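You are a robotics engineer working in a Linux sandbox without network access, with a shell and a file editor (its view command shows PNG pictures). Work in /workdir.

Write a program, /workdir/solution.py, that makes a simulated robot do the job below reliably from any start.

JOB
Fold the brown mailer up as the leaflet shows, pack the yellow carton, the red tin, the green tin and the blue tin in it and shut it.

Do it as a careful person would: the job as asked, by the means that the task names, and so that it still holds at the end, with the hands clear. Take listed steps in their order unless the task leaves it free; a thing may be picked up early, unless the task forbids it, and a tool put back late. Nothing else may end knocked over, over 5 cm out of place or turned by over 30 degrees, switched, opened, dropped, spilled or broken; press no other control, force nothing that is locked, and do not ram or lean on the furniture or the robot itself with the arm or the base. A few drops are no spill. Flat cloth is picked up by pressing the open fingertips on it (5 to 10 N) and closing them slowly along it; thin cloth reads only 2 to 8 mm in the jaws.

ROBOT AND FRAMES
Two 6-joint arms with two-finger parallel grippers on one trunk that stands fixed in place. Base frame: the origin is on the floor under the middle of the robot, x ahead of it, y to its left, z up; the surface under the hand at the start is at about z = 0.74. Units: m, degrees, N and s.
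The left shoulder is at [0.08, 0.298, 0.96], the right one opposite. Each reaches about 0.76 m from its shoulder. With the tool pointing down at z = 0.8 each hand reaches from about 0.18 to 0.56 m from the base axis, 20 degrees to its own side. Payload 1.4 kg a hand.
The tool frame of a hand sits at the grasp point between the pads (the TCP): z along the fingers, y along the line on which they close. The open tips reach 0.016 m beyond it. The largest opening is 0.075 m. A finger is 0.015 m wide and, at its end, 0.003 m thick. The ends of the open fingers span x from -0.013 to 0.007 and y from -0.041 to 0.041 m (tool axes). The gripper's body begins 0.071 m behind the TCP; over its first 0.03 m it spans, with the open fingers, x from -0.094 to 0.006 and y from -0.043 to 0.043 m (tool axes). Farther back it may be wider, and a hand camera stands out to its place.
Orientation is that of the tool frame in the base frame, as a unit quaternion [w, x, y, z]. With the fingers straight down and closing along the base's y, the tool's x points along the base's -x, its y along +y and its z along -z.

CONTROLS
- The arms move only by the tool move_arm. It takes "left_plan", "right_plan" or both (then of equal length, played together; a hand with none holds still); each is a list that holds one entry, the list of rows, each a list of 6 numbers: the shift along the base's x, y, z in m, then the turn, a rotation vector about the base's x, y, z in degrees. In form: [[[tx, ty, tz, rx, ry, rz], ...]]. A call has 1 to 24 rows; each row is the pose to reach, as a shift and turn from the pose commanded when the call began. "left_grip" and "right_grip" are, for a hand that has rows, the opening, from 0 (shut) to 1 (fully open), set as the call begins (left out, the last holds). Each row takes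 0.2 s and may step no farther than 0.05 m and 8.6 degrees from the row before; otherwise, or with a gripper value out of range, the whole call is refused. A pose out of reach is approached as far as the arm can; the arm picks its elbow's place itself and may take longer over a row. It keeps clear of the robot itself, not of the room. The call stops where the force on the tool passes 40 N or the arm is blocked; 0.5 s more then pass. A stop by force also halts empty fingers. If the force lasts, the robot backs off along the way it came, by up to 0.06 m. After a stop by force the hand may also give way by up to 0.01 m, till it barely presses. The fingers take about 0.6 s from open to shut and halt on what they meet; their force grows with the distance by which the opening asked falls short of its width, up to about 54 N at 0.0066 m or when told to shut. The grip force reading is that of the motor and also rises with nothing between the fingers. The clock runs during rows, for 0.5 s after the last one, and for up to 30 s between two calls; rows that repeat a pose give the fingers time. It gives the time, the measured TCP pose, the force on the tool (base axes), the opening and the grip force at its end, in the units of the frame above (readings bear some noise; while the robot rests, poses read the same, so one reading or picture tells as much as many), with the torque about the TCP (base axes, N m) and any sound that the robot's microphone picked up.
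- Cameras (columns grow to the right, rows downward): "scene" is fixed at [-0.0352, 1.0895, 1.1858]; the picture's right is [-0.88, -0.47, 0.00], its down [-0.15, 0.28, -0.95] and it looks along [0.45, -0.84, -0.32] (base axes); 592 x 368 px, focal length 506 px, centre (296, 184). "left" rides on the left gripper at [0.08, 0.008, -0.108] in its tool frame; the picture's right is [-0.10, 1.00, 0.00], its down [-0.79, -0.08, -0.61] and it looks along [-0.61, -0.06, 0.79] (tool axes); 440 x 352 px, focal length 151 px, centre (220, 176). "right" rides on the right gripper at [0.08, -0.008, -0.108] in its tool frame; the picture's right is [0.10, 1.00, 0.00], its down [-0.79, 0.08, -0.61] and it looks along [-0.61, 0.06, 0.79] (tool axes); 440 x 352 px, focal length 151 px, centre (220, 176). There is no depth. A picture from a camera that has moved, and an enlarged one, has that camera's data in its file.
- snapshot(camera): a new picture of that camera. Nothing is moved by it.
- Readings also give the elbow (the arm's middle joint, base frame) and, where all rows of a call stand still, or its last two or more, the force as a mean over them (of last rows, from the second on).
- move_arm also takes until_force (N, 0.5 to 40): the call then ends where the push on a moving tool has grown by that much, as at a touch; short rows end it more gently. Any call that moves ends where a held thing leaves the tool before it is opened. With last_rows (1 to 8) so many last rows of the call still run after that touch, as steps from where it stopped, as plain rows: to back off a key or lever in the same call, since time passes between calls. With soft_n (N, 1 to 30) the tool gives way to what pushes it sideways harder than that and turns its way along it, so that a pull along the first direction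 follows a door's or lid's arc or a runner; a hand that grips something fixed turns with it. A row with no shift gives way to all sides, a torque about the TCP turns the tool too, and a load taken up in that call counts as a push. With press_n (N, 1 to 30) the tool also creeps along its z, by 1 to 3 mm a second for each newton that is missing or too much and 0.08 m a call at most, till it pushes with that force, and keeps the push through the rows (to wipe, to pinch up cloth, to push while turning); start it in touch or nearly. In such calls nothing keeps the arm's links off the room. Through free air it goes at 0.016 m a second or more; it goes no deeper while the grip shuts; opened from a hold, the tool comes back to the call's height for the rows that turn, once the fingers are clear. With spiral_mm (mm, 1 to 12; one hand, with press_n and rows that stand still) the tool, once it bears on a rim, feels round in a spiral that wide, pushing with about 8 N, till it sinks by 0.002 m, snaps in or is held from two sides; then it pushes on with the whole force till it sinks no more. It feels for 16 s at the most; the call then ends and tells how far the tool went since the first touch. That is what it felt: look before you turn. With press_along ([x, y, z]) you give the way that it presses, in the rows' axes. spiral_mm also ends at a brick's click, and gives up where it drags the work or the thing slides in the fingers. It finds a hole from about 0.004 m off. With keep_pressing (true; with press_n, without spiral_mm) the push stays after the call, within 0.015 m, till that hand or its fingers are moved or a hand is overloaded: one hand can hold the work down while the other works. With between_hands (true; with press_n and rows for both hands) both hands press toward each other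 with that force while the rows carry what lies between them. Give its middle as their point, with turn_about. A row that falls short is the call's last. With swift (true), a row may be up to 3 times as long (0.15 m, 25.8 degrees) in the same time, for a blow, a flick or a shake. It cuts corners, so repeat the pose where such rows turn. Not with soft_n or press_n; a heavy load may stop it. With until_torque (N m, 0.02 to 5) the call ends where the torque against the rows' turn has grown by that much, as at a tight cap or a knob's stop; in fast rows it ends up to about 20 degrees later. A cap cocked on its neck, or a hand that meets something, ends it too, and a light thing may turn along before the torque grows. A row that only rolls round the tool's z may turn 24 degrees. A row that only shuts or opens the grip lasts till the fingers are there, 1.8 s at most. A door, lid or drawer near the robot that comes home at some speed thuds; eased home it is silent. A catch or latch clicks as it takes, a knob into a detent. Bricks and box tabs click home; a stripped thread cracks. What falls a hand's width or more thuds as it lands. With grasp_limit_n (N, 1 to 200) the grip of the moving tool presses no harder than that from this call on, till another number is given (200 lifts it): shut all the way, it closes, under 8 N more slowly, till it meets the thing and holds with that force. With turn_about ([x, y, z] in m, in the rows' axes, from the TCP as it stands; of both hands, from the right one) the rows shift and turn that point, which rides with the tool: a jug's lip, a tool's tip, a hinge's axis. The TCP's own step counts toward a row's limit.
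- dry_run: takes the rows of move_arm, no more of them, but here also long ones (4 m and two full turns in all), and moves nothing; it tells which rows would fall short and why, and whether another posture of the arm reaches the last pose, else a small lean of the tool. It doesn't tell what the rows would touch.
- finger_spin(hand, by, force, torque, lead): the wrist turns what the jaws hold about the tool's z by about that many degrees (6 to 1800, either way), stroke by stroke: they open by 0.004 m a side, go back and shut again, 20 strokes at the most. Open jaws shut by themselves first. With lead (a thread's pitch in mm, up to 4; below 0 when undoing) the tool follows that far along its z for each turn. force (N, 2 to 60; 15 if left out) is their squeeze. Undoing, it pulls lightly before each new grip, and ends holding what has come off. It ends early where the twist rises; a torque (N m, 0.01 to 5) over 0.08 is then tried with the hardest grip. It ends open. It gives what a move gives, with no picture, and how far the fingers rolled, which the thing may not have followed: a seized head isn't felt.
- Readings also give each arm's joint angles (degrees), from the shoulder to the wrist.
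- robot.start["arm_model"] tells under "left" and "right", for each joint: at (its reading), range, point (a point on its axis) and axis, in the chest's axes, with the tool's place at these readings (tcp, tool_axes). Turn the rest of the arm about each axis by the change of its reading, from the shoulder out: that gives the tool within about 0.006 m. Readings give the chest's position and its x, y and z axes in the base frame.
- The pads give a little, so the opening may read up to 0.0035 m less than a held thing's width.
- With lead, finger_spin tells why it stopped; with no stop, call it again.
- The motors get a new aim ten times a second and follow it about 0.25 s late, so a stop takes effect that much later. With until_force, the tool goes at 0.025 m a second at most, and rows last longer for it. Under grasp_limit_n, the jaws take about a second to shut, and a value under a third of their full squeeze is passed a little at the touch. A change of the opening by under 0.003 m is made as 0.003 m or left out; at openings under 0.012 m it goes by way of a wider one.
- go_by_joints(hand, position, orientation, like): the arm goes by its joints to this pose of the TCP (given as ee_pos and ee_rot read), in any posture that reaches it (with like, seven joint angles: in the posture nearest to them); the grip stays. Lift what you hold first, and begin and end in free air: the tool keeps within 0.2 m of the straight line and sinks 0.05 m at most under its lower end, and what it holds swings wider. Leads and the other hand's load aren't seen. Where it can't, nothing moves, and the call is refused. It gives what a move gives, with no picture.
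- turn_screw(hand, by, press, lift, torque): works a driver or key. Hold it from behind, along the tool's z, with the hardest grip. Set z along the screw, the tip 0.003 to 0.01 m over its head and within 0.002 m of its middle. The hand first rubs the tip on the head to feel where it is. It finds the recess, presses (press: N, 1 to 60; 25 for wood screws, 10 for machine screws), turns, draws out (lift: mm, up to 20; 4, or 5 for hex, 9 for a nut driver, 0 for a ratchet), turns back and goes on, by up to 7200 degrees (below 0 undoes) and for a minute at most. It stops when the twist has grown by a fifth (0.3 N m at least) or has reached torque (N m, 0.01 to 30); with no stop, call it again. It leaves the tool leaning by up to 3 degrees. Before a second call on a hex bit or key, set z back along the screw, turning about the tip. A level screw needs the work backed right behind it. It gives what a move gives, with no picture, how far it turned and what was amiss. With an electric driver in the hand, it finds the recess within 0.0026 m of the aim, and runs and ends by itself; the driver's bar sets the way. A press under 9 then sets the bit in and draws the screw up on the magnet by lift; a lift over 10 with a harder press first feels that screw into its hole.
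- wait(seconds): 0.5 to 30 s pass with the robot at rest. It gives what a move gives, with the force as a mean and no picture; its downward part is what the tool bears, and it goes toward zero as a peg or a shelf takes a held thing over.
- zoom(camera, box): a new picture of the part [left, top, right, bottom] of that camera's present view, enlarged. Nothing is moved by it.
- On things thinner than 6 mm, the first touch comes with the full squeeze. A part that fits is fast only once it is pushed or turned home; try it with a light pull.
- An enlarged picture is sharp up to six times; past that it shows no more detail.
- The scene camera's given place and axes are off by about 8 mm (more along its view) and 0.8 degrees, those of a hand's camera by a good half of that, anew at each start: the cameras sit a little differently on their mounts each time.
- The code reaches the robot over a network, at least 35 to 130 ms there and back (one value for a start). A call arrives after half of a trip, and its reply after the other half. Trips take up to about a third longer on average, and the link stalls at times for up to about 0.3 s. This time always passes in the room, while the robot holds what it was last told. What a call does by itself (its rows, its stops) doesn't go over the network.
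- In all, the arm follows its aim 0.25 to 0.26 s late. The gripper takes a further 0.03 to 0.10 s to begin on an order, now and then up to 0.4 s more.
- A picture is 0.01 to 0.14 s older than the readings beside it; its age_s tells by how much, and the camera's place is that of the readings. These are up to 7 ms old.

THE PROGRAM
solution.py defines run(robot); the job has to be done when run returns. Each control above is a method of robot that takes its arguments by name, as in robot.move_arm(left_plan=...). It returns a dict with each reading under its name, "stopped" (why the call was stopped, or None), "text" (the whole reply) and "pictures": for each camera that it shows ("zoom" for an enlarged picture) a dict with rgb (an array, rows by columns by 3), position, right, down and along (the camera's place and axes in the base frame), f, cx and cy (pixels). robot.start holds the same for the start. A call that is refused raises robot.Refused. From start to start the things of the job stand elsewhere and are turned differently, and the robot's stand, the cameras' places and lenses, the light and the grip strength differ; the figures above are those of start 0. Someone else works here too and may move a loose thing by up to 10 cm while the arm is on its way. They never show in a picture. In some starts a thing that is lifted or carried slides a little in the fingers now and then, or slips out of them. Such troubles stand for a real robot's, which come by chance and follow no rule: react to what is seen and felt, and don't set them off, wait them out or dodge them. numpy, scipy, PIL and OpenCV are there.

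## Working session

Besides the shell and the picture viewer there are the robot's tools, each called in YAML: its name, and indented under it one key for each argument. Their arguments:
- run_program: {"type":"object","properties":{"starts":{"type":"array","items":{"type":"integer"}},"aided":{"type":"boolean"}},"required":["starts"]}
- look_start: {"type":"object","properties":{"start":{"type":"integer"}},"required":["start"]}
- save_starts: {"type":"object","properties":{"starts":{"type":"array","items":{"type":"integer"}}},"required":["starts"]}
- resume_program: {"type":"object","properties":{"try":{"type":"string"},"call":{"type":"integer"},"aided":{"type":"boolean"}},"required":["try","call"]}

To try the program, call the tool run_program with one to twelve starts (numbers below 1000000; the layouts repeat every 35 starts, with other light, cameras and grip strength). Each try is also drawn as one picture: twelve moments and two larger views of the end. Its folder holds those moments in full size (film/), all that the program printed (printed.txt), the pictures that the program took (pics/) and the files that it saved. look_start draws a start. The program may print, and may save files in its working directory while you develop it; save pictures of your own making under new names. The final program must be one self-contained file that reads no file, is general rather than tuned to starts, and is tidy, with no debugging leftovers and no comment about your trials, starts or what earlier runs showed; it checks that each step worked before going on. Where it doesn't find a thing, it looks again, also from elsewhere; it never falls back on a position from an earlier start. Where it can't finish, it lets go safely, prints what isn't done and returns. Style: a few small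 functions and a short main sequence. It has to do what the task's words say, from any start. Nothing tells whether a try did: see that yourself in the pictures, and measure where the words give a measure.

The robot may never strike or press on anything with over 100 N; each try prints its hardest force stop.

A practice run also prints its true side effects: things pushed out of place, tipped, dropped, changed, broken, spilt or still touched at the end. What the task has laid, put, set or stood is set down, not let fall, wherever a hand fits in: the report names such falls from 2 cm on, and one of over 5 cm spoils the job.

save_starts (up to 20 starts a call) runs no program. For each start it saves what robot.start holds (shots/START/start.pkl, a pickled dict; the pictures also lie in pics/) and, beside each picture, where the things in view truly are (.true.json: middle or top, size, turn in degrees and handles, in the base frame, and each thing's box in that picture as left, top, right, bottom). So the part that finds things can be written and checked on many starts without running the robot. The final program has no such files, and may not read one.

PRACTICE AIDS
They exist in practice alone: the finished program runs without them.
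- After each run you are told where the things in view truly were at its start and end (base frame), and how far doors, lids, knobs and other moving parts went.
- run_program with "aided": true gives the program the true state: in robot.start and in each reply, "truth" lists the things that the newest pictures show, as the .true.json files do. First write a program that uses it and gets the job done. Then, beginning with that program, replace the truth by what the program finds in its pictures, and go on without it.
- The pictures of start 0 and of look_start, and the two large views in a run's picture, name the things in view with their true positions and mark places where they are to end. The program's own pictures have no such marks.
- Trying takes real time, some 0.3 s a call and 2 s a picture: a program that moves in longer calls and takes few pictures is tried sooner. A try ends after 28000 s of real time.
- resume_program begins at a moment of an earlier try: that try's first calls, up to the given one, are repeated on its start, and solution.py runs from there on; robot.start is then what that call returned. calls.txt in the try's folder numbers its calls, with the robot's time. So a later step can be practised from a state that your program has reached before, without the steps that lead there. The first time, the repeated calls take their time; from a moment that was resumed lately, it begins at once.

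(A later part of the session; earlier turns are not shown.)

```bash
cd /workdir && cat src/40_arm.py src/50_cell.py src/60_calibrate.py
```

```text
# ---------------------------------------------------------------- one arm: its true pose and the room it takes

TIP, TIP_HALF = np.array([-0.001, 0, 0.016]), np.array([0.008, 0.003, 0])
FULL_GAP = 0.075


def finger_balls():
    """Balls (x, y, z, radius) that fill one finger, with its pad on y = 0."""
    balls = []
    for up, thick, wide in [(2, 4, 13), (6, 4, 17), (10, 4, 20), (15, 5, 25), (20, 5, 29), (26, 6, 34), (33, 8, 40),
                            (42, 12, 48), (53, 17, 60), (68, 22, 95)]:
        count = int(np.ceil((wide - thick) / max(thick, 5))) + 1
        balls += [(x, max(thick / 2 - 1, 0), 16 - up, thick / 2) for x in np.linspace(6 - thick / 2, 6 - wide + thick / 2, count)]
    return np.array(balls) / 1000


FINGER = finger_balls()
HAND = np.array([(x, y, -76, 14) for x in (-8, -32, -56, -80) for y in (-26, 0, 26)]
                + [(-44, 0, z, 31) for z in (-105, -135, -165)] + [(-80, 0, -100, 16), (90, 0, -120, 22)]
                + [(x, 0, -120, 11) for x in (0, 20, 40, 60)]) / 1000


def hand_balls(gap):
    finger = FINGER + [0, gap / 2, 0, 0]
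    return np.vstack([finger, finger * [1, -1, 1, 1], HAND])


class Arm:
    """The motors' readings of an arm, and the corrections that turn them into its true pose."""

    def __init__(self, name, start):
        self.name, self.side = name, SIDE[name]
        self.read(start)
        self.command = self.reading
        self.mount = inv(self.reading) @ stated_pose(start['pictures'][name])
        self.eye = self.mount
        self.errors = np.zeros(18)
        self.nudge = np.zeros(6)
        self.lag = np.zeros(3)
        self.load = np.zeros((0, 4))

    def read(self, reply):
        w, x, y, z = reply[self.name + '_ee_rot']
        self.reading = pose(reply[self.name + '_ee_pos'], Rotation.from_quat([x, y, z, w]).as_matrix())
        self.q = inverse(self.side, self.reading)
        self.gap = reply[self.name + '_finger_gap']
        self.force = np.array(reply[self.name + '_wrist_force'])
        self.torque = np.array(reply[self.name + '_wrist_torque'])

    def ends(self, errors):
        """Corrections at the shoulder and at the hand."""
        shoulder = pose([0.06, 0.3 * self.side, 0.96])
        return shoulder @ small(errors[6:12]) @ inv(shoulder), small(errors[12:]) @ self.mount @ inv(self.eye)

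    def tool_at(self, q, errors=None):
        errors = self.errors if errors is None else errors
        base, hand = self.ends(errors)
        return pose(self.nudge[:3]) @ base @ forward(self.side, q + errors[:6])[0] @ hand

    def joints_for(self, tools):
        base, hand = self.ends(self.errors)
        return inverse(self.side, inv(base) @ pose(-self.nudge[:3]) @ tools @ inv(hand)) - self.errors[:6]

    @property
    def tool(self):
        return self.tool_at(self.q)

    @property
    def aim(self):
        return self.tool_at(inverse(self.side, moved(self.command, -self.lag)))

    @property
    def tip(self):
        return apply(self.tool, TIP)

    @property
    def camera(self):
        return self.tool @ self.eye

    def balls(self, q, gap=None):
        """Centres and radii of balls that fill the hand and the arm at joint angles q."""
        tools, joints = self.tool_at(q), forward(self.side, q + self.errors[:6])[1]
        hand = np.vstack([hand_balls(self.gap if gap is None else gap), self.load])
        centres = [hand[:, :3] @ np.swapaxes(tools[..., :3, :3], -1, -2) + tools[..., None, :3, 3]]
        radii = [hand[:, 3]]
        for i, (count, radius) in enumerate([(5, 0.042), (7, 0.037), (2, 0.035)]):
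            share = np.linspace(0, 1, count, endpoint=False)[:, None]
            centres.append(joints[..., i, None, :] * (1 - share) + joints[..., i + 1, None, :] * share)
            radii.append([radius] * count)
        motor = unit(np.cross(joints[..., 3, :] - joints[..., 2, :], arm_plane(self.side, q[..., 0])[1]))
        centres.append((joints[..., 3, :] + 0.052 * motor)[..., None, :])
        return np.concatenate(centres, -2), np.concatenate(radii + [[0.038]])


def box_distance(points, low, high):
    return np.linalg.norm(np.maximum(np.maximum(np.array(low) - points, points - np.array(high)), 0), axis=-1)


def ball_gaps(first, second):
    """Least gap between each posture's balls and a second, fixed set of balls."""
    (centres, radii), (others, sizes) = first, second
    square = dot(centres, centres)[..., None] + dot(others, others) - 2 * centres @ others.T
    return (np.sqrt(np.maximum(square, 0)) - sizes - radii[:, None]).min((-1, -2))


def coarse(balls):
    """The same balls without most of the small ones in the fingers."""
    centres, radii = balls
    keep = (radii > 0.005) | (np.arange(len(radii)) % 4 == 0)
    return centres[..., keep, :], np.maximum(radii[keep], 0.006)


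# ---------------------------------------------------------------- both arms in the room

class Cell:
    """The robot and what it knows of the table."""

    def __init__(self, robot):
        self.robot = robot
        self.arms = {name: Arm(name, robot.start) for name in SIDE}
        self.scene = View(robot.start['pictures']['scene'], doubt=(8, 0.8))
        self.mailer, self.leaflet, self.items = None, None, {}
        self.random = np.random.default_rng(0)

    def other(self, arm):
        return self.arms[OTHER[arm.name]]

    def fixed_gaps(self, balls):
        """Least gap of each posture to the robot's plate and post, the leaflet and the things on the table."""
        centres, radii = balls
        gaps = np.minimum(box_distance(centres, (-0.08, -0.44, 0.8), (0.16, 0.44, 0.86)),
                          box_distance(centres, (-0.08, -0.03, 0.8), (-0.01, 0.03, 2))) - 0.02
        if self.leaflet is not None:
            x, y, z = np.moveaxis(apply(inv(self.leaflet), centres), -1, 0)
            face = (z * LEAFLET_LEAN - x * LEAFLET_HEIGHT) / np.hypot(LEAFLET_LEAN, LEAFLET_HEIGHT)
            gaps = np.minimum(gaps, np.max([face, -y, y - LEAFLET_WIDTH, z - LEAFLET_HEIGHT], 0) - 0.005)
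        for item in self.items.values():
            gaps = np.minimum(gaps, item.distance(centres))
        return (gaps - radii).min(-1)

    def gaps(self, arm, q, gap=None):
        """Least gap of each posture to anything, the table, the mailer and the other arm included."""
        centres, radii = balls = arm.balls(q, gap)
        other = self.other(arm)
        gaps = np.minimum(centres[..., 2] - TABLE, self.mailer.clearance(centres)) - radii
        return np.min([gaps.min(-1), self.fixed_gaps(balls), ball_gaps(coarse(balls), coarse(other.balls(other.q))) - 0.01], 0)

    def play(self, postures, grip=None, **options):
        """Send each arm's postures as rows. Returns why the arms stopped early, or None."""
        arms = list(postures)
        rows = np.stack([moved(forward(arm.side, postures[arm])[0], arm.lag) for arm in arms], 1)
        steps = in_steps([[arm.command for arm in arms], *rows], 0.048, 8.3)
        if grip is not None:
            options |= {arm.name + '_grip': min(grip / FULL_GAP, 1) for arm in arms}
        for part in np.split(steps, range(24, len(steps), 24)):
            plans = {arm.name + '_plan': [[offset(arm.command, row).tolist() for row in part[:, i]]] for i, arm in enumerate(arms)}
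            reply = self.robot.move_arm(**plans, **options)
            self.note(reply)
            why = reply['stopped'] or next((line for line in reply['text'].split('\n') if 'out of reach' in line), None)
            for arm, last in zip(arms, part[-1]):
                arm.command, arm.lag = (arm.reading, np.zeros(3)) if why else (last, arm.lag)
            if why:
                print('stopped:', why)
                return why
        return None

    def note(self, reply):
        for arm in self.arms.values():
            arm.read(reply)

    def follow_both(self, ways, pace=0.008, rest=0, **options):
        """Move tools through true poses on straight lines, by pace a row."""
        rows = in_steps([[arm.aim for arm in ways], *zip(*ways.values())], pace, min(pace * 800, 7))
        rows = np.concatenate([rows] + [rows[-1:]] * rest)
        return self.play({arm: arm.joints_for(rows[:, i]) for i, arm in enumerate(ways)}, **options)

    def follow(self, arm, tools, **options):
        return self.follow_both({arm: tools}, **options)

    def make_up(self, arm, tool, most, ways=(1, 1, 1)):
        """Aim farther by what the soft joints stay behind this pose. Returns how far that is."""
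        miss = (tool[:3, 3] - arm.tool[:3, 3]) * ways
        arm.lag = (arm.lag + miss) * min(1, most / max(np.linalg.norm(arm.lag + miss), 1e-9))
        return np.linalg.norm(miss)

    def settle(self, arm, tool, within=0.001, most=0.012):
        for _ in range(3):
            if distance(tool, arm.tool)[0] < within:
                break
            self.make_up(arm, tool, most)
            self.follow(arm, [tool], rest=1)

    def push(self, arm, tools, most=0.018, **options):
        """Follow poses against a springy load. Returns why the arm stopped early, or None."""
        for tool in tools:
            why = self.follow(arm, [tool], **options)
            if why:
                return why
            self.make_up(arm, tool, most)
        return None

    def route(self, arm, goal, gap=None, room=0.02):
        """Postures that lead to the goal posture clear of everything, or None."""
        start = arm.q
        near = np.minimum(self.gaps(arm, np.array([start, goal]), gap) - 0.002, room)

        def line(a, b):
            return np.linspace(a, b, int(np.abs(b - a).max() / 1.5) + 2)

        def free(a, b):
            q = line(a, b)
            need = np.min([near[i] + 0.001 * np.abs(q - end).max(1) for i, end in enumerate((start, goal))], 0)
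            return all((self.gaps(arm, q[i::3], gap) >= np.minimum(need[i::3], room)).all() for i in range(min(3, len(q))))

        corners = search_route(start, goal, free, self.random)
        return corners and np.vstack([line(a, b)[1:] for a, b in zip(corners, corners[1:])])

    def travel(self, arm, tool, grip=None, exact=False):
        """Bring the tool to a true pose through free air."""
        goal = arm.joints_for(tool)
        for _ in range(3):
            joints = self.route(arm, goal, None if grip is None else max(grip, arm.gap))
            if joints is None:
                break
            arm.lag = np.zeros(3)
            why = self.play({arm: np.vstack([joints[2::3], goal, goal])}, grip)
            if not why:
                return self.settle(arm, tool) if exact else None
        raise Failed(f'the {arm.name} hand finds no free way')

    def park(self, arm):
        self.travel(arm, pose([0.27, 0.36 * arm.side, 0.98], rot(Y, -10) @ DOWN))

    def view(self, arm, box=None, doubt=(1.5, 0.2)):
        if box is None:
            return View(self.robot.snapshot(camera=arm.name)['pictures'][arm.name], arm.camera, doubt)
        return View(self.robot.zoom(camera=arm.name, box=[int(b) for b in box])['pictures']['zoom'], arm.camera, doubt)


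def search_route(start, goal, free, random):
    """Corners of a free way between two postures: two random trees grow till they meet."""
    if free(start, goal):
        return [start, goal]
    trees = [[[start]], [[goal]]]
    for turn in range(600):
        grown, facing = trees[turn % 2], trees[1 - turn % 2]
        aim = start + random.random() * (goal - start) + random.normal(0, 1, 6) * [25, 25, 25, 25, 20, 30]
        aim = np.clip(aim - [0, 15, 0, 0, 0, 0], JOINT_RANGE[:, 0] + [5, 5, 35, 5, 20, 5], JOINT_RANGE[:, 1] - 5)
        branch = min(grown, key=lambda way: np.linalg.norm(way[-1] - aim))
        step = branch[-1] + (aim - branch[-1]) * min(1, random.choice([8, 25, 50]) / np.linalg.norm(aim - branch[-1]))
        if not free(branch[-1], step):
            continue
        grown.append(branch + [step])
        meeting = min(facing, key=lambda way: np.linalg.norm(way[-1] - step))
        if free(step, meeting[-1]):
            corners = (grown[-1] + meeting[::-1])[::1 - 2 * (turn % 2)]
            short = [0]
            while short[-1] < len(corners) - 1:
                short.append(next(j for j in range(len(corners) - 1, short[-1], -1)
                                  if j == short[-1] + 1 or free(corners[short[-1]], corners[j])))
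            return [corners[i] for i in short]
    return None


# ---------------------------------------------------------------- learning where the hands truly are

FINGERTIP = np.array([0.005, 0.0394, 0.0155])
ERROR_SIZES = np.array([2, 2, 2, 3, 3, 3, 8, 8, 8, 1, 1, 1, 8, 8, 8, 0.5, 0.5, 0.5])


def calibration_postures(cell, arm, count):
    """Postures, as unlike each other as may be, from which the hand's camera sees much of the flat blank."""
    draw = cell.random.uniform
    tools = np.array([cell.mailer.place @ pose([draw(-0.08, 0.15), draw(-0.08, 0.18) * arm.side, draw(0.1, 0.19)],
                                               rot(Y, draw(-30, 25)) @ rot(X, draw(-45, 15) * arm.side)
                                               @ rot(Z, draw(-100, 100)) @ DOWN) for _ in range(1500)])
    joints = arm.joints_for(tools)
    local = inv(tools @ arm.eye) @ cell.mailer.place @ np.c_[EDGE_POINT[~EDGE_CREASE], np.ones((~EDGE_CREASE).sum())].T
    seen = ((np.abs(local[:, 0]) < 1.3 * local[:, 2]) & (local[:, 1] > -local[:, 2]) & (local[:, 1] < 0)).mean(1)
    joints = joints[(joint_room(joints) > 8) & (joints[:, 2] > 40) & (seen > 0.4)][:200]
    joints = joints[cell.gaps(arm, joints) > 0.05]
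    chosen = [joints[np.linalg.norm(joints - arm.q, axis=1).argmin()]]
    while len(chosen) < count:
        chosen.append(joints[np.linalg.norm((joints[:, None] - chosen) * [2, 1, 1, 1, 1.5, 0.6], axis=2).min(1).argmax()])
    ordered = [chosen.pop(0)]
    while chosen:
        ordered.append(chosen.pop(int(np.abs(np.array(chosen) - ordered[-1]).max(1).argmin())))
    return ordered


def fit_arms(cell, sightings):
    """Fit both arms' errors and the blank's place to sightings (arm, joints, camera pose on the blank)."""
    arms, guess = list(cell.arms.values()), cell.mailer.place

    def place(x):
        return shifted(guess, np.r_[x[:2] / 1000, 0, 0, 0, x[2]])

    def misses(x):
        errors = dict(zip(arms, x[3:].reshape(2, -1)))
        rows = [offset(arm.tool_at(q, errors[arm]), place(x) @ camera @ inv(arm.eye)) * np.repeat([1000, 7], 3)
                for arm, q, camera in sightings]
        return np.r_[np.ravel(rows), x[:3] / 30, x[3:] / np.tile(ERROR_SIZES, 2)]

    fit = least_squares(misses, np.r_[0, 0, 0, arms[0].errors, arms[1].errors], loss='soft_l1', f_scale=2, max_nfev=12)
    for arm, errors in zip(arms, fit.x[3:].reshape(2, -1)):
        arm.errors = errors
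    cell.mailer = Mailer(place(fit.x))
    return np.median(np.abs(fit.fun[:6 * len(sightings)]))


def fingertip_in(view, expected):
    """The pixel of the dark fingertip that points up in the picture near the expected pixel."""
    grey = view.rgb.mean(2)
    finger = (np.abs(view.warmth) < 0.1) & (grey < 130)
    _, labels, stats, _ = cv2.connectedComponentsWithStats(cv2.morphologyEx(finger.astype(np.uint8), cv2.MORPH_OPEN, np.ones((3, 3))))
    bottom = labels[-2][labels[-2] > 0]
    if not len(bottom):
        return None
    rows, columns = np.nonzero(labels == np.bincount(bottom).argmax())
    top, middle = rows.min(), int(columns[rows <= rows.min() + 4].mean())
    if np.hypot(middle - expected[0], top - expected[1]) > 100 or top < 12 or not 20 < middle < grey.shape[1] - 20:
        return None
    patch = grey[top - 10:top + 12, middle - 16:middle + 17]
    bright, dark = np.median(patch[:5]), np.median(patch[-5:, 14:19])
    if bright < dark + 40:
        return None
    cover = np.clip((bright - patch) / (bright - dark) * 1.6 - 0.3, 0, 1)
    depth = cover.sum(0).max()
    end = cover[len(cover) - int(depth):][:6].sum(0)
    return np.array([middle - 16 + end @ np.arange(len(end)) / end.sum(), top + 11.5 - depth])


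def find_fingertips(cell, arm):
    """Correct the camera's place on the hand by where it sees the open fingertips against the card."""
    tips, found = FINGERTIP * [[1, 1, 1], [1, -1, 1]], []
    for tip in tips:
        local = apply(inv(arm.mount), tip)
        u, v = 151 * local[:2] / local[2] + [220, 176]
        view = cell.view(arm, [u - 40, v - 32, u + 40, v + 32])
        view.camera = arm.mount
        pixel = fingertip_in(view, view.project(tip))
        if pixel is None:
            return False
        found.append(unit(view.rays(pixel)))
    aside = [np.eye(3) - np.outer(ray, ray) for ray in found]
    arm.eye = pose(np.linalg.solve(sum(aside), sum(a @ tip for a, tip in zip(aside, tips))), arm.mount[:3, :3])
    return True


def tips_over_card(cell, arm):
    for tip in FINGERTIP * [[1, 1, 1], [1, -1, 1]]:
        around = apply(arm.tool, tip + 0.012 * np.array([X, -X, Y, -Y]))
        if np.isinf(cell.mailer.hits(arm.camera[:3, 3], around).min(1)).any():
            return False
    return True


def calibrate(cell):
    """Look at the flat blank from many postures, and so learn the errors of both arms and of the scene camera."""
    sightings = []
    for arm in cell.arms.values():
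        cell.park(cell.other(arm))
        tips_found = False
        for q in calibration_postures(cell, arm, 9):
            cell.travel(arm, arm.tool_at(q), FULL_GAP)
            view = cell.view(arm, doubt=(15, 4))
            rough = find_blank([view], angle(*cell.mailer.place[[1, 0], 0]) + np.arange(-10, 11, 2))[0]
            if fit_mailer([view], rough, slide=(0.01, 0.01)).agree > 100:
                sightings.append((arm, arm.q, inv(rough.place) @ view.camera))
                scatter = fit_arms(cell, sightings)
            if not tips_found and tips_over_card(cell, arm):
                tips_found = find_fingertips(cell, arm)
        print(arm.name, tips_found, len(sightings), scatter, arm.errors, (arm.eye - arm.mount)[:3, 3] * 1000)
    fit_mailer([cell.scene], cell.mailer, slide=(0.01, 0.01), reaches=(25, 25, 16, 8, 8, 6, 4, 3, 3))
    cell.sightings = sightings
```

```bash
cd /workdir && cat src/70_strokes.py src/75_goods.py src/80_folding.py
```

```text
# ---------------------------------------------------------------- planning strokes

def touch(R, point, normal, tip=TIP):
    """Tool poses that lay the fingertips on a surface at this point; the normal points to the fingers' side."""
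    return pose(point + (np.abs(normal @ R) @ TIP_HALF)[..., None] * normal - R @ tip, R)


def choices(*families):
    """Every mix of some families of values, with its cost; a family maps values to costs."""
    for mix in itertools.product(*[family.items() for family in families]):
        yield *[value for value, _ in mix], sum(cost for _, cost in mix)


def near(best, step, count, cost):
    """A family of values round the best one, which cost more with each step."""
    return {best + i * step: abs(i) * cost for i in range(-count, count + 1)}


class Stroke:
    """A way of one tool, with the shape that the mailer has at each of its poses."""

    def __init__(self, arm, tools, shapes, gap, score):
        self.arm, self.tools, self.shapes, self.gap, self.score = arm, tools, shapes, gap, score

    def balls(self):
        centres, radii = coarse(self.arm.balls(self.arm.joints_for(self.tools), self.gap))
        return centres.reshape(-1, 3), np.tile(radii, len(centres))


def rank(cell, arm, ways, shapes, gap=0, touched=(), ignored=(), beside=None, count=1, depth=0.03):
    """The best of these ways (pairs of cost and poses): within reach, with room all round, and cheap.

    The last `depth` of the fingers may meet the touched panels. beside holds balls to keep clear of.
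    """
    cost, tools = (np.array(column) for column in zip(*ways))
    joints = arm.joints_for(tools)
    reach = joint_room(joints).min(1) - np.maximum(np.abs(np.diff(joints, axis=1)).max((1, 2), initial=0) - 90, 0)
    cost = cost + np.maximum(15 - reach, 0) * 0.5
    order, strokes = [i for i in np.argsort(cost, kind='stable') if reach[i] > 3], []
    others = [name for name in PANELS if name not in touched and name not in ignored]
    for first in range(0, len(order), 40):
        keep = np.array(order[first:first + 40])
        if len(strokes) >= count and strokes[count - 1].score > 12 - cost[keep[0]]:
            break
        room = np.full(len(keep), 0.012)
        for step in np.argsort(np.arange(len(shapes)) % 3, kind='stable'):
            centres, radii = balls = arm.balls(joints[keep, step], gap)
            back = np.r_[np.tile(TIP[2] - FINGER[:, 2], 2), np.ones(len(radii) - 2 * len(FINGER))]
            gaps = [cell.fixed_gaps(balls), (centres[..., 2] - TABLE - radii)[:, back > 0.03].min(1) * 2,
                    (shapes[step].clearance(centres[:, back > depth], touched) - radii[back > depth]).min(1),
                    (shapes[step].clearance(centres, others) - radii).min(1)]
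            if beside is not None:
                gaps.append((ball_gaps(coarse(balls), beside) - 0.014) / 2)
            room = np.min([room] + gaps, 0)
            keep, room = keep[room > 0], room[room > 0]
            if not len(keep):
                break
        strokes += [Stroke(arm, tools[i], shapes, gap, left * 1000 - cost[i]) for i, left in zip(keep, room)]
        strokes.sort(key=lambda stroke: -stroke.score)
    return strokes[:count]


def best(strokes, what):
    if not strokes:
        raise Failed(f'no way to {what}')
    return max(strokes, key=lambda stroke: stroke.score)


def flat_panels(shapes):
    return [name for name in PANELS if all(shape.frames[name][2, 2] > 0.995 for shape in shapes)]


def hold_ways(cell, arm, strokes, spots):
    """Ways for a hand to hold the base down at one of these spots (with their costs) all through the strokes."""
    shapes = [shape for stroke in strokes for shape in stroke.shapes[::-1][::3]]
    place, beside = shapes[0].place, [np.concatenate(part) for part in zip(*[stroke.balls() for stroke in strokes])]
    turns = [(leaning(lean, toward, spin), lean / 5) for lean in (0, 15, 28, 40) for spin in range(0, 360, 30)
             for toward in (range(0, 360, 30) if lean else [0])]
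    R, costs = place[:3, :3] @ np.array([turn for turn, _ in turns]), np.array([cost for _, cost in turns])
    ways = [(cost, [tool] * len(shapes)) for (u, v), extra in spots.items()
            for cost, tool in zip(costs + extra, touch(R, apply(place, [u, v, CARD]), Z))]
    return rank(cell, arm, ways, shapes, touched=flat_panels(shapes), beside=beside, depth=0.02)


def with_hold(cell, strokes, spots, what):
    """The best pair of one of these strokes and a hold by the other hand."""
    pairs = []
    for stroke in sorted(strokes, key=lambda stroke: -stroke.score):
        if pairs and stroke.score + 6 < max(pair[0] for pair in pairs):
            break
        pairs += [(stroke.score + hold.score, stroke, hold) for hold in hold_ways(cell, cell.other(stroke.arm), [stroke], spots)]
    if not pairs:
        raise Failed(f'no way to {what}')
    return max(pairs, key=lambda pair: pair[0])[1:]


# ---------------------------------------------------------------- plain moves on the mailer

def approach(cell, arm, tool, grip=0, way=Z):
    """Come to just short of a pose along the given way."""
    cell.travel(arm, moved(tool, 0.03 * way), grip)
    cell.make_up(arm, moved(tool, 0.03 * way), 0.012)
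    cell.follow(arm, [moved(tool, 0.008 * way)], rest=1)
    cell.settle(arm, moved(tool, 0.008 * way))


def press_down(cell, arm, tool, force):
    """From just above, press the fingertips down at this pose. Returns the pose that the arm then aims at."""
    depth, free = force / 3000, arm.force[2]
    while True:
        cell.follow(arm, [moved(tool, -depth * Z)], pace=0.006, rest=1)
        missing = force - (arm.force[2] - max(free, 0))
        if np.linalg.norm(arm.force) > force + 8 or missing < 2 or depth > 0.03:
            return moved(tool, -depth * Z)
        depth += np.clip(missing / 1800, 0.002, 0.008)


def hold_down(cell, hold, force=24):
    approach(cell, hold.arm, hold.tools[0])
    press_down(cell, hold.arm, hold.tools[0], force)


def let_go(cell, arm, lift=0.025):
    tool, arm.lag = arm.tool, np.zeros(3)
    cell.follow(arm, [moved(tool, lift * Z)], pace=0.015)


def drag(cell, goal):
    """Slide the blank to a place with one fingertip pressed on each side panel."""
    start, shapes = cell.mailer.place, [Mailer(blend(cell.mailer.place, goal, t), cell.mailer.angles) for t in np.linspace(0, 1, 7)]
    strokes = {}
    for arm in cell.arms.values():
        ways = [(cost, [shape.place @ touch(leaning(lean, toward, spin), np.array([u, v * arm.side, CARD]), Z) for shape in shapes])
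                for u, v, lean, toward, spin, cost in choices(near(0, 0.04, 1, 2), near(0.135, 0.06, 1, 2), {0: 0, 15: 3},
                                                              near(0, 90, 2, 0), near(0, 30, 5, 0))]
        beside = next(iter(strokes.values())).balls() if strokes else None
        strokes[arm] = best(rank(cell, arm, ways, shapes, touched=flat_panels(shapes), beside=beside, depth=0.02), 'slide the blank')
    sunk = {}
    for arm, stroke in strokes.items():
        approach(cell, arm, stroke.tools[0])
    for arm, stroke in strokes.items():
        sunk[arm] = press_down(cell, arm, stroke.tools[0], 10)[2, 3] - stroke.tools[0][2, 3]
    for steps in ([1, 2], [3, 4], [5], [6], [6]):
        cell.follow_both({arm: moved(stroke.tools[steps], sunk[arm] * Z) for arm, stroke in strokes.items()})
        for arm, stroke in strokes.items():
            print(arm.name, cell.make_up(arm, stroke.tools[steps[-1]], 0.015, (1, 1, 0)) * 1000, arm.force)
    for arm in strokes:
        arm.lag = np.zeros(3)
    cell.follow_both({arm: [moved(arm.tool, 0.03 * Z)] for arm in strokes}, pace=0.015)
    cell.mailer = shapes[-1]


# ---------------------------------------------------------------- moving the goods

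PAD = np.array([-0.001, 0, 0.008])


def grasps(item):
    """Costs and poses of the tool on an item, in the item's axes."""
    spins = near(0, 15, 12, 0) if item.round else {0: 0, 180: 0}
    for spin, pitch, roll, cost in choices(spins, near(0, 12, 3, 2), near(0, 8, 2, 5)):
        R = rot(Z, spin) @ rot(X, roll) @ rot(Y, pitch) @ DOWN
        lowest = np.abs(R[2]) @ [TIP_HALF[0], item.size[1] / 2 + 0.009, TIP[2] - PAD[2]]
        yield cost, pose(max(lowest + 0.003, 0.011) * Z - R @ PAD, R)


def opening(item):
    return item.size[1] + 0.018


def plan_move(cell, item, targets):
    """The best stroke that takes an item to one of the targets (pairs of cost and place): over it, on it, over and on the target."""
    holds, strokes = list(grasps(item)), []
    costs, tools = (np.array(column) for column in zip(*holds))
    cell.items.pop(item.name, None)
    for arm in cell.arms.values():
        ways = [(cost, [moved(tool, 0.05 * Z), tool]) for cost, tool in zip(costs, item.place @ tools)]
        for take in rank(cell, arm, ways, [cell.mailer] * 2, FULL_GAP, ignored=flat_panels([cell.mailer]), count=8):
            hold = inv(item.place) @ take.tools[1]
            ways = [(cost - take.score + 12, [moved(place @ hold, rise * Z) for rise in (0.08, 0.04, 0)]) for cost, place in targets]
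            for put in rank(cell, arm, ways, [cell.mailer] * 3, item.size[1] + 0.006, touched=['base'], depth=0.02):
                strokes.append(Stroke(arm, np.concatenate([take.tools, put.tools[::2]]), None, opening(item), put.score))
    cell.items[item.name] = item
    return strokes


def move_item(cell, item, targets):
    stroke = best(plan_move(cell, item, targets), 'move the ' + item.name)
    arm, (over, on, above, down) = stroke.arm, stroke.tools
    print('move', item.name, arm.name, stroke.score, xyyaw(down), on[:3, 2])
    cell.travel(arm, over, FULL_GAP)
    cell.make_up(arm, over, 0.012)
    seen, miss = find_item(cell.view(arm), item.name)
    print('  seen', miss * 1000, xyyaw(seen.place), xyyaw(item.place))
    cell.items.pop(item.name)
    cell.follow(arm, [moved(on, 0.01 * Z)], pace=0.012, rest=1)
    cell.make_up(arm, moved(on, 0.01 * Z), 0.012)
    cell.follow(arm, [on], rest=1)
    cell.follow(arm, [on], grip=0, rest=5, grasp_limit_n=12)
    print('  gap', arm.gap, (arm.tool - on)[:3, 3] * 1000)
    hold = inv(item.place) @ on
    cell.follow(arm, [over], pace=0.012)
    cell.travel(arm, above)
    cell.make_up(arm, above, 0.012)
    cell.follow(arm, [moved(down, 0.012 * Z)], pace=0.012, rest=1)
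    cell.make_up(arm, moved(down, 0.012 * Z), 0.012)
    cell.follow(arm, [moved(down, -0.001 * Z)], pace=0.005, rest=1)
    cell.follow(arm, [down], grip=item.size[1] + 0.008, rest=2, grasp_limit_n=200)
    cell.follow(arm, [above], pace=0.015)
    cell.items[item.name] = Item(item.name, down @ inv(hold))


# ---------------------------------------------------------------- folding

def pry_ways(cell, arm, name, width, alongs):
    """Ways to pinch a flat panel between its edge and the card behind its crease, and to roll it up."""
    mailer, strokes = cell.mailer, []
    out, axis = mailer.way(name, PANELS[name].out), mailer.way(name, PANELS[name].axis)
    for roll in (50, 42, 36, 30):
        rolls, ways = np.linspace(-1.5, roll, 5), []
        for along, lean, sign, cost in choices(alongs, near(0, 8, 5, 2), {1: 0, -1: 0}):
            point = mailer.point(name, along, width - 0.069, CARD / 2)
            start = touch(rot(out, lean) @ axes(-Z, np.cross(sign * out, -Z)), point, Z, TIP - sign * 0.0355 * Y)
            ways.append((cost + (50 - roll) / 2, [turn_about(point, axis, a) @ start for a in rolls]))
        shapes = [mailer.folded({name: max(a, 0) * 1.1}) for a in rolls]
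        strokes += rank(cell, arm, ways, shapes, FULL_GAP, list(PANELS), depth=0.02)
    return strokes


def pry_up(cell, name, width, alongs):
    """Give a flat panel a lasting bend, so that a finger fits under it."""
    stroke = best([way for arm in cell.arms.values() for way in pry_ways(cell, arm, name, width, alongs)], 'pry up the ' + name)
    arm, tools = stroke.arm, stroke.tools
    print('pry', name, arm.name, stroke.score, distance(tools[0], tools[-1])[1], tools[0][:3, 2])
    cell.park(cell.other(arm))
    approach(cell, arm, tools[0], FULL_GAP)
    tools = moved(tools, (press_down(cell, arm, tools[0], 25) - tools[0])[:3, 3])
    cell.follow(arm, tools[:1], grip=0.05, rest=4, grasp_limit_n=14)
    print(arm.force, arm.gap)
    cell.follow(arm, tools[1:], pace=0.006, rest=8)
    print(arm.force, arm.gap, tang(cell, name))
    cell.follow(arm, tools[2:3], pace=0.006)
    cell.follow(arm, tools[2:3], grip=FULL_GAP, rest=2, grasp_limit_n=200)
    arm.lag = np.zeros(3)
    cell.follow(arm, [arm.tool @ pose(-0.04 * Z)], pace=0.012)


def behind(shape, name, along, out):
    """A point on the outer face of a panel, and that face's normal."""
    return shape.point(name, along, out, -CARD / 2), -shape.way(name, Z)


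def on_floor(mailer, u, v, above=0.001):
    return apply(mailer.place, [u, v, above]), Z


def along_path(mailer, turn, path):
    return [touch(mailer.place[:3, :3] @ turn, point, normal) for point, normal in path]


def back_wall_ways(cell, arm):
    """Ways to slip the shut fingers under a wing from the side, and to carry the lid's root up and over."""
    mailer, side = cell.mailer, arm.side
    bends = [0, 0, 10, 25, 45, 65, 85, 105, 120, 135]
    shapes = [mailer.folded({'back': bend}) for bend in bends]
    entry = [on_floor(mailer, 0.19, side * 0.153), on_floor(mailer, 0.185, side * 0.12), on_floor(mailer, 0.165, side * 0.09, 0.006)]
    arc = [behind(shape, 'lid', side * 0.074, out) for shape, out in zip(shapes[3:], np.linspace(0.024, 0.014, 7))]
    ways = []
    for lean, turned, last, cost in choices(near(52, 5, 1, 2), near(0, 12, 2, 1.5), near(50, 12, 1, 1)):
        turns = [leaning(np.interp(bend, (85, 135), (lean, last)), side * (90 + turned * max(1 - bend / 85, 0)), 90 - 90 * side)
                 for bend in bends]
        ways.append((cost, [along_path(mailer, turn, [step])[0] for turn, step in zip(turns, entry + arc)]))
    return rank(cell, arm, ways, shapes, touched=['lid', 'back'], ignored=[arm.name + ' wing', arm.name + ' back ear'], count=3)


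def front_wall_ways(cell, arm):
    """Ways to slip the shut fingers under the front wall's edge, and to carry it up and over."""
    mailer = cell.mailer
    bends = [mailer.angles['front']] * 2 + [20, 40, 60, 80, 100, 120, 138]
    shapes = [mailer.folded({'front': bend}) for bend in bends]
    ways = []
    for along, lean, turned, spin, cost in choices(near(arm.side * 0.045, 0.03, 1, 1), near(52, 6, 2, 2.5), near(0, 12, 3, 1.5),
                                                   {0: 0, 180: 0}):
        path = [on_floor(mailer, -0.134, along), on_floor(mailer, -0.115, along)]
        path += [behind(shape, 'front', along, 0.047) for shape in shapes[2:]]
        ways.append((cost, [along_path(mailer, leaning(np.interp(bend, (60, 138), (lean, 35)), 180 + turned, spin), [step])[0]
                            for bend, step in zip(bends, path)]))
    return rank(cell, arm, ways, shapes, touched=['front'], depth=0.075, count=3)


def sweep(cell, stroke, free, dwell=10):
    """Play a stroke whose first poses meet no load, stay at its end while the crease sets, and ease off again."""
    arm, tools = stroke.arm, stroke.tools
    approach(cell, arm, tools[0])
    cell.follow(arm, tools[:free], pace=0.006)
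    for tool in tools[free:]:
        why = cell.push(arm, [tool])
        print('  ', arm.force, arm.lag * 1000, cell.other(arm).force, why)
        peek(cell, 'step')
    cell.follow(arm, tools[-1:], rest=1)
    cell.robot.wait(seconds=dwell)
    peek(cell, 'end')
    arm.lag = np.zeros(3)
```

```bash
cd /workdir && cat dev/harness.py dev/e7.py dev/lib.py dev/sheet.py
```

```text
import pickle, time, traceback, os
np.set_printoptions(precision=1, suppress=True, linewidth=200)
LOG = []
TRUE_NAMES = {'front wall': 'front', 'back wall': 'back', 'lid': 'lid'}
for _s in SIDE:
    TRUE_NAMES.update({_s + ' front ear': _s + ' front ear', _s + ' back ear': _s + ' back ear', _s + ' lid wing': _s + ' wing',
                       _s + ' outer wall': _s + ' outer', _s + ' wall top': _s + ' top', _s + ' inner wall': _s + ' inner'})
def short(n): return ''.join(w[0] for w in n.split()).upper() if ' ' in n else n
def true_angles(truth):
    return {TRUE_NAMES.get(t['name'][13:], 'tuck'): t['now'] for t in truth or [] if 'now' in t}
def xyyaw(T): return np.array([T[0, 3] * 1000, T[1, 3] * 1000, angle(T[1, 0], T[0, 0])])
def fmt(a, least=1.5): return ' '.join(f'{short(k)}={v:.0f}' for k, v in a.items() if abs(v) > least)
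class Spy:
    def __init__(self, robot):
        self._r, self.start, self.Refused, self.n, self.cell, self.truth = robot, robot.start, robot.Refused, 0, None, None
    def __getattr__(self, name):
        def call(**kw):
            r = getattr(self._r, name)(**kw); self.n += 1
            if r.get('pictures'): self.truth = r.get('truth')
            c = self.cell
            for line in r['text'].split('\n'):
                if any(w in line for w in ('click', 'thud', 'crack', 'sound', 'heard')): print('   SOUND', self.n, line)
            e = dict(n=self.n, name=name, kw=kw, r=dict(r))
            if c is not None and r.get('pictures') and c.mailer is not None:
                e['tools'] = {h: a.tool for h, a in c.arms.items()}; e['cams'] = {h: a.camera for h, a in c.arms.items()}; e['cams']['scene'] = c.scene.camera
                e['mailer'] = (c.mailer.place, dict(c.mailer.angles)); e['q'] = {h: a.q for h, a in c.arms.items()}
            LOG.append(e)
            return r
        return call
def state_of(cell):
    return dict(arms={h: dict(a.__dict__) for h, a in cell.arms.items()}, n=cell.robot.n, mailer=(cell.mailer.place, cell.mailer.angles),
                scene=dict(cell.scene.__dict__), items={k: dict(v.__dict__) for k, v in cell.items.items()},
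                rest={k: v for k, v in cell.__dict__.items() if k not in ('robot', 'arms', 'scene', 'mailer', 'items', 'sightings')})
def mark(cell, name):
    pickle.dump(state_of(cell), open(f'state_{name}.pkl', 'wb')); print(f'== {name}: call {cell.robot.n}')
def restore(spy, path):
    s = pickle.load(open(path, 'rb')); cell = Cell.__new__(Cell); cell.__dict__.update(s['rest']); cell.robot = spy; spy.n = s['n']
    def make(cls, d):
        o = cls.__new__(cls); o.__dict__.update(d); return o
    cell.arms = {h: make(Arm, d) for h, d in s['arms'].items()}; cell.scene = make(View, s['scene']); cell.mailer = Mailer(*s['mailer'])
    cell.items = {k: make(Item, d) for k, d in s['items'].items()}; spy.cell = cell
    return cell
def scene_zoom(cell, p=None, width=0.42):
    s = cell.scene; p = cell.mailer.place[:3, 3] + [0, 0, 0.04] if p is None else p
    u, v = s.project(p); w = s.f * width / apply(inv(s.camera), p)[2] / 2; h = w * 368 / 592
    u = np.clip(u, w, 592 - w); v = np.clip(v, h, 368 - h)
    return View(cell.robot.zoom(camera='scene', box=[int(u - w), int(v - h), int(u + w), int(v + h)])['pictures']['zoom'], s.camera, (0.3, 0.03))
def true_place(truth):
    m = [t for t in truth or [] if t['name'] == 'brown mailer']
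    return (np.array([m[0]['centre'][0] * 1000, m[0]['centre'][1] * 1000, (m[0]['yaw'] + 270) % 360 - 180, m[0]['centre'][2] * 1000, m[0]['tilt']])) if m else None
def peek(cell, tag, p=None, width=0.42):
    v = scene_zoom(cell, p, width); t = cell.robot.truth
    print(f'[{cell.robot.n}] {tag}: {true_place(t)} {fmt(true_angles(t))}')
    return v
def run(robot):
    spy = Spy(robot)
    try:
        experiment(spy)
    except Exception:
        print(traceback.format_exc(limit=-3))
    finally:
        pickle.dump(LOG, open('log.pkl', 'wb'))
def pick(cell, arm, paths, gap=0):
    """paths: dict name -> list of tool poses; choose by room."""
    best=None
    other=cell.other(arm)
    for k,p in paths.items():
        q=arm.joints_for(np.array(p)); b=arm.balls(q,gap)
        s=min(joint_room(q).min()/400, cell.fixed_gaps(b).min(), ball_gaps(coarse(b),coarse(other.balls(other.q))).min(),0.04)
        if best is None or s>best[0]+1e-4: best=(s,k,p)
    print('   pick',arm.name,best[1],f'{best[0]*1000:.0f}')
    return best[2]
def at(p,R,tip=TIP): return pose(np.asarray(p)-R@tip,R)
def up(T,d): return pose([0,0,d])@T
def patched(spy):
    cell = restore(spy,'/workdir/runs/008_start14/state_cal.pkl')
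    for a in cell.arms.values(): a.eye=pose([0.0026,0,-0.0029])@a.eye
    return cell
def true_mailer(cell):
    p=true_place(cell.robot.truth)
    return p
def tang(cell,name,c=None,w=0.2):
    scene_zoom(cell,c,w); return true_angles(cell.robot.truth).get(name)
def resync(cell,bias=np.array([-4,-1,-0.5])):
    p=true_place(cell.robot.truth)[:3]+bias; cell.mailer=Mailer(on_table(p[0]/1000,p[1]/1000,p[2]),cell.mailer.angles)
def sync(cell,p=None):
    scene_zoom(cell,p); cell.mailer=cell.mailer.folded(true_angles(cell.robot.truth)); resync(cell)
def pinch_pose(shape,name,along,radius,slant,sign):
    out,axis=shape.way(name,PANELS[name].out),shape.way(name,PANELS[name].axis)
    z=-out*cosd(slant)+axis*sind(slant); y=sign*shape.way(name,Z)
    R=np.stack([np.cross(y,z),y,z],-1)
    return pose(shape.point(name,along,radius)-R@TIP,R)
def true_items(cell):
    v=cell.robot.snapshot(camera='scene')
    for t in v['truth']:
        if t['name'] in GOODS: cell.items[t['name']]=Item(t['name'],on_table(t['centre'][0]-0.004,t['centre'][1]-0.001,t['yaw']))
def spots(us,vs,c=100): return {(u,v):abs(u-us[0])*c+abs(v-vs[0])*c for u in us for v in vs}
def vlook(cell,loose=None,slide=(15,5),scene=True,tag='look'):
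    views=[cell.view(a) for a in cell.arms.values()]+([scene_zoom(cell,width=0.6)] if scene else [])
    M=fit_mailer(views,cell.mailer,loose,slide); t=cell.robot.truth
    print(f'[{cell.robot.n}] {tag}: seen {xyyaw(M.place)} {fmt(M.angles)} agree {M.agree} | true {true_place(t)} {fmt(true_angles(t))}')
    cell.mailer=M
def tsync(cell):
    cell.mailer=cell.mailer.folded(true_angles(cell.robot.truth))
def experiment(spy):
    cell = restore(spy,'/workdir/runs/029_start14/state_cleared.pkl')
    move_item(cell,cell.items['blue tin'],[(0,on_table(0.3,-0.6,a)) for a in range(0,360,30)])
    for _ in range(2):
        drag(cell,on_table(0.40,-0.06,-40))
        vlook(cell,scene=False)
    mark(cell,'dragged')
    pry_up(cell,'right wing',0.0568,near(0.017,0.012,1,2)); cell.mailer=cell.mailer.folded({'right wing':20}); vlook(cell,{'right wing':10})
    mark(cell,'wing')
    pry_up(cell,'front',0.0646,near(0.05,0.025,1,1)); cell.mailer=cell.mailer.folded({'front':20}); vlook(cell,{'front':10})
    mark(cell,'front')
    arm=cell.arms['right']
    s,h=with_hold(cell,back_wall_ways(cell,arm),spots((-0.03,-0.045,-0.015),(-0.04,-0.01,0.02)),'back')
    print(s.score,h.score,h.tools[0][:3,2],apply(inv(cell.mailer.place),apply(h.tools[0],TIP))*1000)
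    cell.park(arm); hold_down(cell,h); mark(cell,'held')
    sweep(cell,s,3)
    cell.follow(arm,s.tools[-2:-5:-1]); cell.follow(arm,[arm.tool@pose(-0.08*Z)],pace=0.015); peek(cell,'released')
    mark(cell,'back')
import glob,pickle,json,sys,os
for f in sorted(glob.glob('/workdir/src/*.py')): exec(open(f).read())
from PIL import Image
np.set_printoptions(precision=2,suppress=True,linewidth=200)
def rundir(run):
    return sorted(glob.glob('/workdir/runs/*'))[-1] if run=='last' else glob.glob('/workdir/runs/'+run+'*')[0]
def load(run='last'):
    return pickle.load(open(rundir(run)+'/log.pkl','rb'))
def shot(s):
    d=pickle.load(open(f'/workdir/shots/{s}/start.pkl','rb')); T={}
    for c in ('scene','left','right'):
        for t in json.load(open(f'/workdir/shots/{s}/pics/000_{c}.true.json'))['things']: T[t['name']]=t
    return d,T
def xyyaw(T): return np.array([T[0,3]*1000,T[1,3]*1000,angle(T[1,0],T[0,0])])
import sys,glob,os
from PIL import Image,ImageDraw
def sheet(files,cols=3,w=592,out='/tmp/a.png'):
    ims=[Image.open(f).convert('RGB') for f in files]
    ims=[i.resize((w,int(i.height*w/i.width)),Image.LANCZOS) for i in ims]
    rows=[ims[i:i+cols] for i in range(0,len(ims),cols)]
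    W=Image.new('RGB',(w*cols,sum(max(i.height for i in r) for r in rows)))
    y=0;k=0;d=ImageDraw.Draw(W)
    for r in rows:
        for j,i in enumerate(r):
            W.paste(i,(j*w,y)); d.text((j*w+3,y+3),os.path.basename(files[k])[:-4],fill=(255,255,0)); k+=1
        y+=max(i.height for i in r)
    W.save(out); print(W.size,len(files))
if __name__=='__main__':
    run=sorted(glob.glob('/workdir/runs/*'))[-1] if sys.argv[1]=='last' else glob.glob('/workdir/runs/'+sys.argv[1]+'*')[0]
    fs=[f for f in sorted(glob.glob(run+'/pics/*.png'),key=lambda f:int(os.path.basename(f).split('_')[0])) if not os.path.basename(f).startswith('000')]
    sl=slice(*[int(p) if p else None for p in sys.argv[2].split(':')]) if len(sys.argv)>2 else slice(None)
    sheet(fs[sl],int(sys.argv[3]) if len(sys.argv)>3 else 3,int(sys.argv[4]) if len(sys.argv)>4 else 592)
```

```bash
cd /workdir && cat runs/030_start14/printed.txt; ls runs/030_start14/pics runs/030_start14; sed -n 138,180p runs/030_start14/calls.txt | cut -c1-200
```

```text
move blue tin right 8.0 [ 301.7 -598.3 -135. ] [-0.2  0.4 -0.9]
  seen 2.1583386158242885 [ 225.7 -195.8    5.2] [ 231. -198.  -75.]
  gap 0.047 [0.1 1.6 0.2]
left 31.50472953250108 [-7.3  7.5 12.1]
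right 15.459861949034234 [ 4.5  3.3 10.7]
left 3.977762070150052 [-8.2  5.3  6.7]
right 7.96485394922344 [ 4.7  2.5 12.3]
left 1.2671945167634904 [-10.1   7.2   5.6]
right 6.615878692246808 [3.6 4.3 8.4]
stopped: left hand out of reach, approached as far as the arm can: row 4 (row 4: the arm can't take that pose from this posture; short by 0.006 m and 1.0 degrees)
left 8.413859006455796 [1.1 0.4 8.7]
right 7.508606809846073 [4.7 3.2 6.4]
left 7.0267989717337125 [ 0.5  3.9 12. ]
right 4.474852026212157 [ 2.6  4.  19.7]
[118] look: seen [383.1 -46.1 -31.4]  agree 336 | true [388. -44. -31. 742.   0.] 
left 9.14321775017452 [-7.9  7.2  9.3]
right 10.625126518989907 [-7.1  2.2 24.8]
left 12.827840348042965 [-9.7  8.5 10.8]
right 9.580405032899291 [-8.2  1.7 26.5]
left 1.7877974477382517 [-6.6  4.9  9.7]
right 9.699878126316648 [-3.5  2.3 25.2]
left 2.6034346403843824 [-11.    6.2   7.5]
right 9.637787128854162 [-5.3  0.8 28.7]
left 2.5581267522074698 [ 6.2 -1.   8.3]
right 9.469656217509218 [-4.1  0.9 28.1]
[140] look: seen [393.5 -54.3 -34.7]  agree 301 | true [399. -52. -34. 742.   0.] 
== dragged: call 140
pry right wing right -0.5326718258549832 43.50000000000001 [ 0.4 -0.3 -0.8]
[-6.3  2.  20.5] 0.0563
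[-3.3 -2.6  5.8] 0.0508 0.1
[158] look: seen [401.  -56.6 -36.3]  agree 630 | true [406. -56. -36. 742.   0.] 
== wing: call 158
pry front right 7.843526985557045 51.50000000000001 [ 0.1  0.1 -1. ]
[-1.4  0.6 24.3] 0.049
[-5.8 -1.3  4.3] 0.0488 0.0
[176] look: seen [408.7 -65.3 -36. ]  agree 576 | true [413. -65. -36. 742.   0.] 
== front: call 176
Traceback (most recent call last):
  File "solution.py", line 1242, in run
    experiment(spy)
    ~~~~~~~~~~^^^^^
  File "solution.py", line 1301, in experiment
    s,h=with_hold(cell,back_wall_ways(cell,arm),spots((-0.03,-0.045,-0.015),(-0.04,-0.01,0.02)),'back')
        ~~~~~~~~~^^^^^^^^^^^^^^^^^^^^^^^^^^^^^^^^^^^^^^^^^^^^^^^^^^^^^^^^^^^^^^^^^^^^^^^^^^^^^^^^^^^^^^
  File "solution.py", line 972, in with_hold
    raise Failed(f'no way to {what}')
<run_path>.Failed: no way to back

runs/030_start14:
calls.txt
film
film.png
log.pkl
pics
printed.txt
solution.py
state_dragged.pkl
state_front.pkl
state_wing.pkl

runs/030_start14/pics:
117_right.json
117_right.png
147_left.json
147_left.png
148_right.json
148_right.png
171_left.json
171_left.png
172_right.json
172_right.png
186_zoom.json
186_zoom.png
190_left.json
190_left.png
191_right.json
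191_right.png
192_zoom.json
192_zoom.png
205_zoom.json
205_zoom.png
210_left.json
210_left.png
211_right.json
211_right.png
212_zoom.json
212_zoom.png
138 282.4 s move_arm
139 282.5 s snapshot
140 282.6 s snapshot
141 287.9 s move_arm
142 293.4 s move_arm
143 295.0 s move_arm
144 296.4 s move_arm
145 297.4 s move_arm
146 298.4 s move_arm
147 299.4 s move_arm
148 300.8 s move_arm
149 301.7 s move_arm
150 308.1 s move_arm
151 312.7 s move_arm
152 312.8 s zoom
153 314.4 s move_arm
154 315.8 s move_arm
155 317.2 s move_arm
156 317.3 s snapshot
157 317.4 s snapshot
158 317.5 s zoom
159 318.9 s move_arm
160 324.3 s move_arm
161 325.1 s move_arm
162 326.5 s move_arm
163 327.5 s move_arm
164 328.5 s move_arm
165 329.5 s move_arm
166 330.9 s move_arm
167 331.9 s move_arm
168 334.7 s move_arm
169 339.3 s move_arm
170 339.4 s zoom
171 341.3 s move_arm
172 342.7 s move_arm
173 344.3 s move_arm
174 344.4 s snapshot
175 344.5 s snapshot
176 344.6 s zoom
```

View /workdir/start0/pics/000_scene.png

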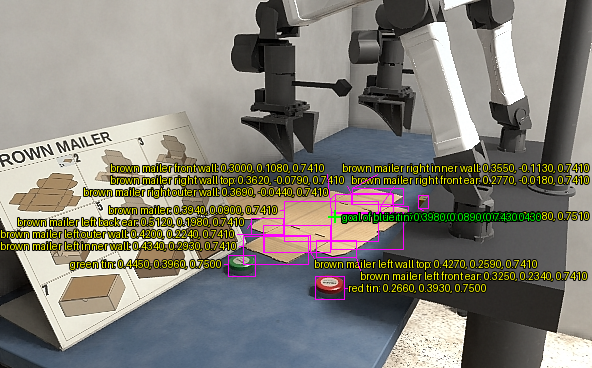

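```bash
cd /workdir && python3 dev/sheet.py 030 3: 3 520
```

```text
(1560, 1571) 10
```

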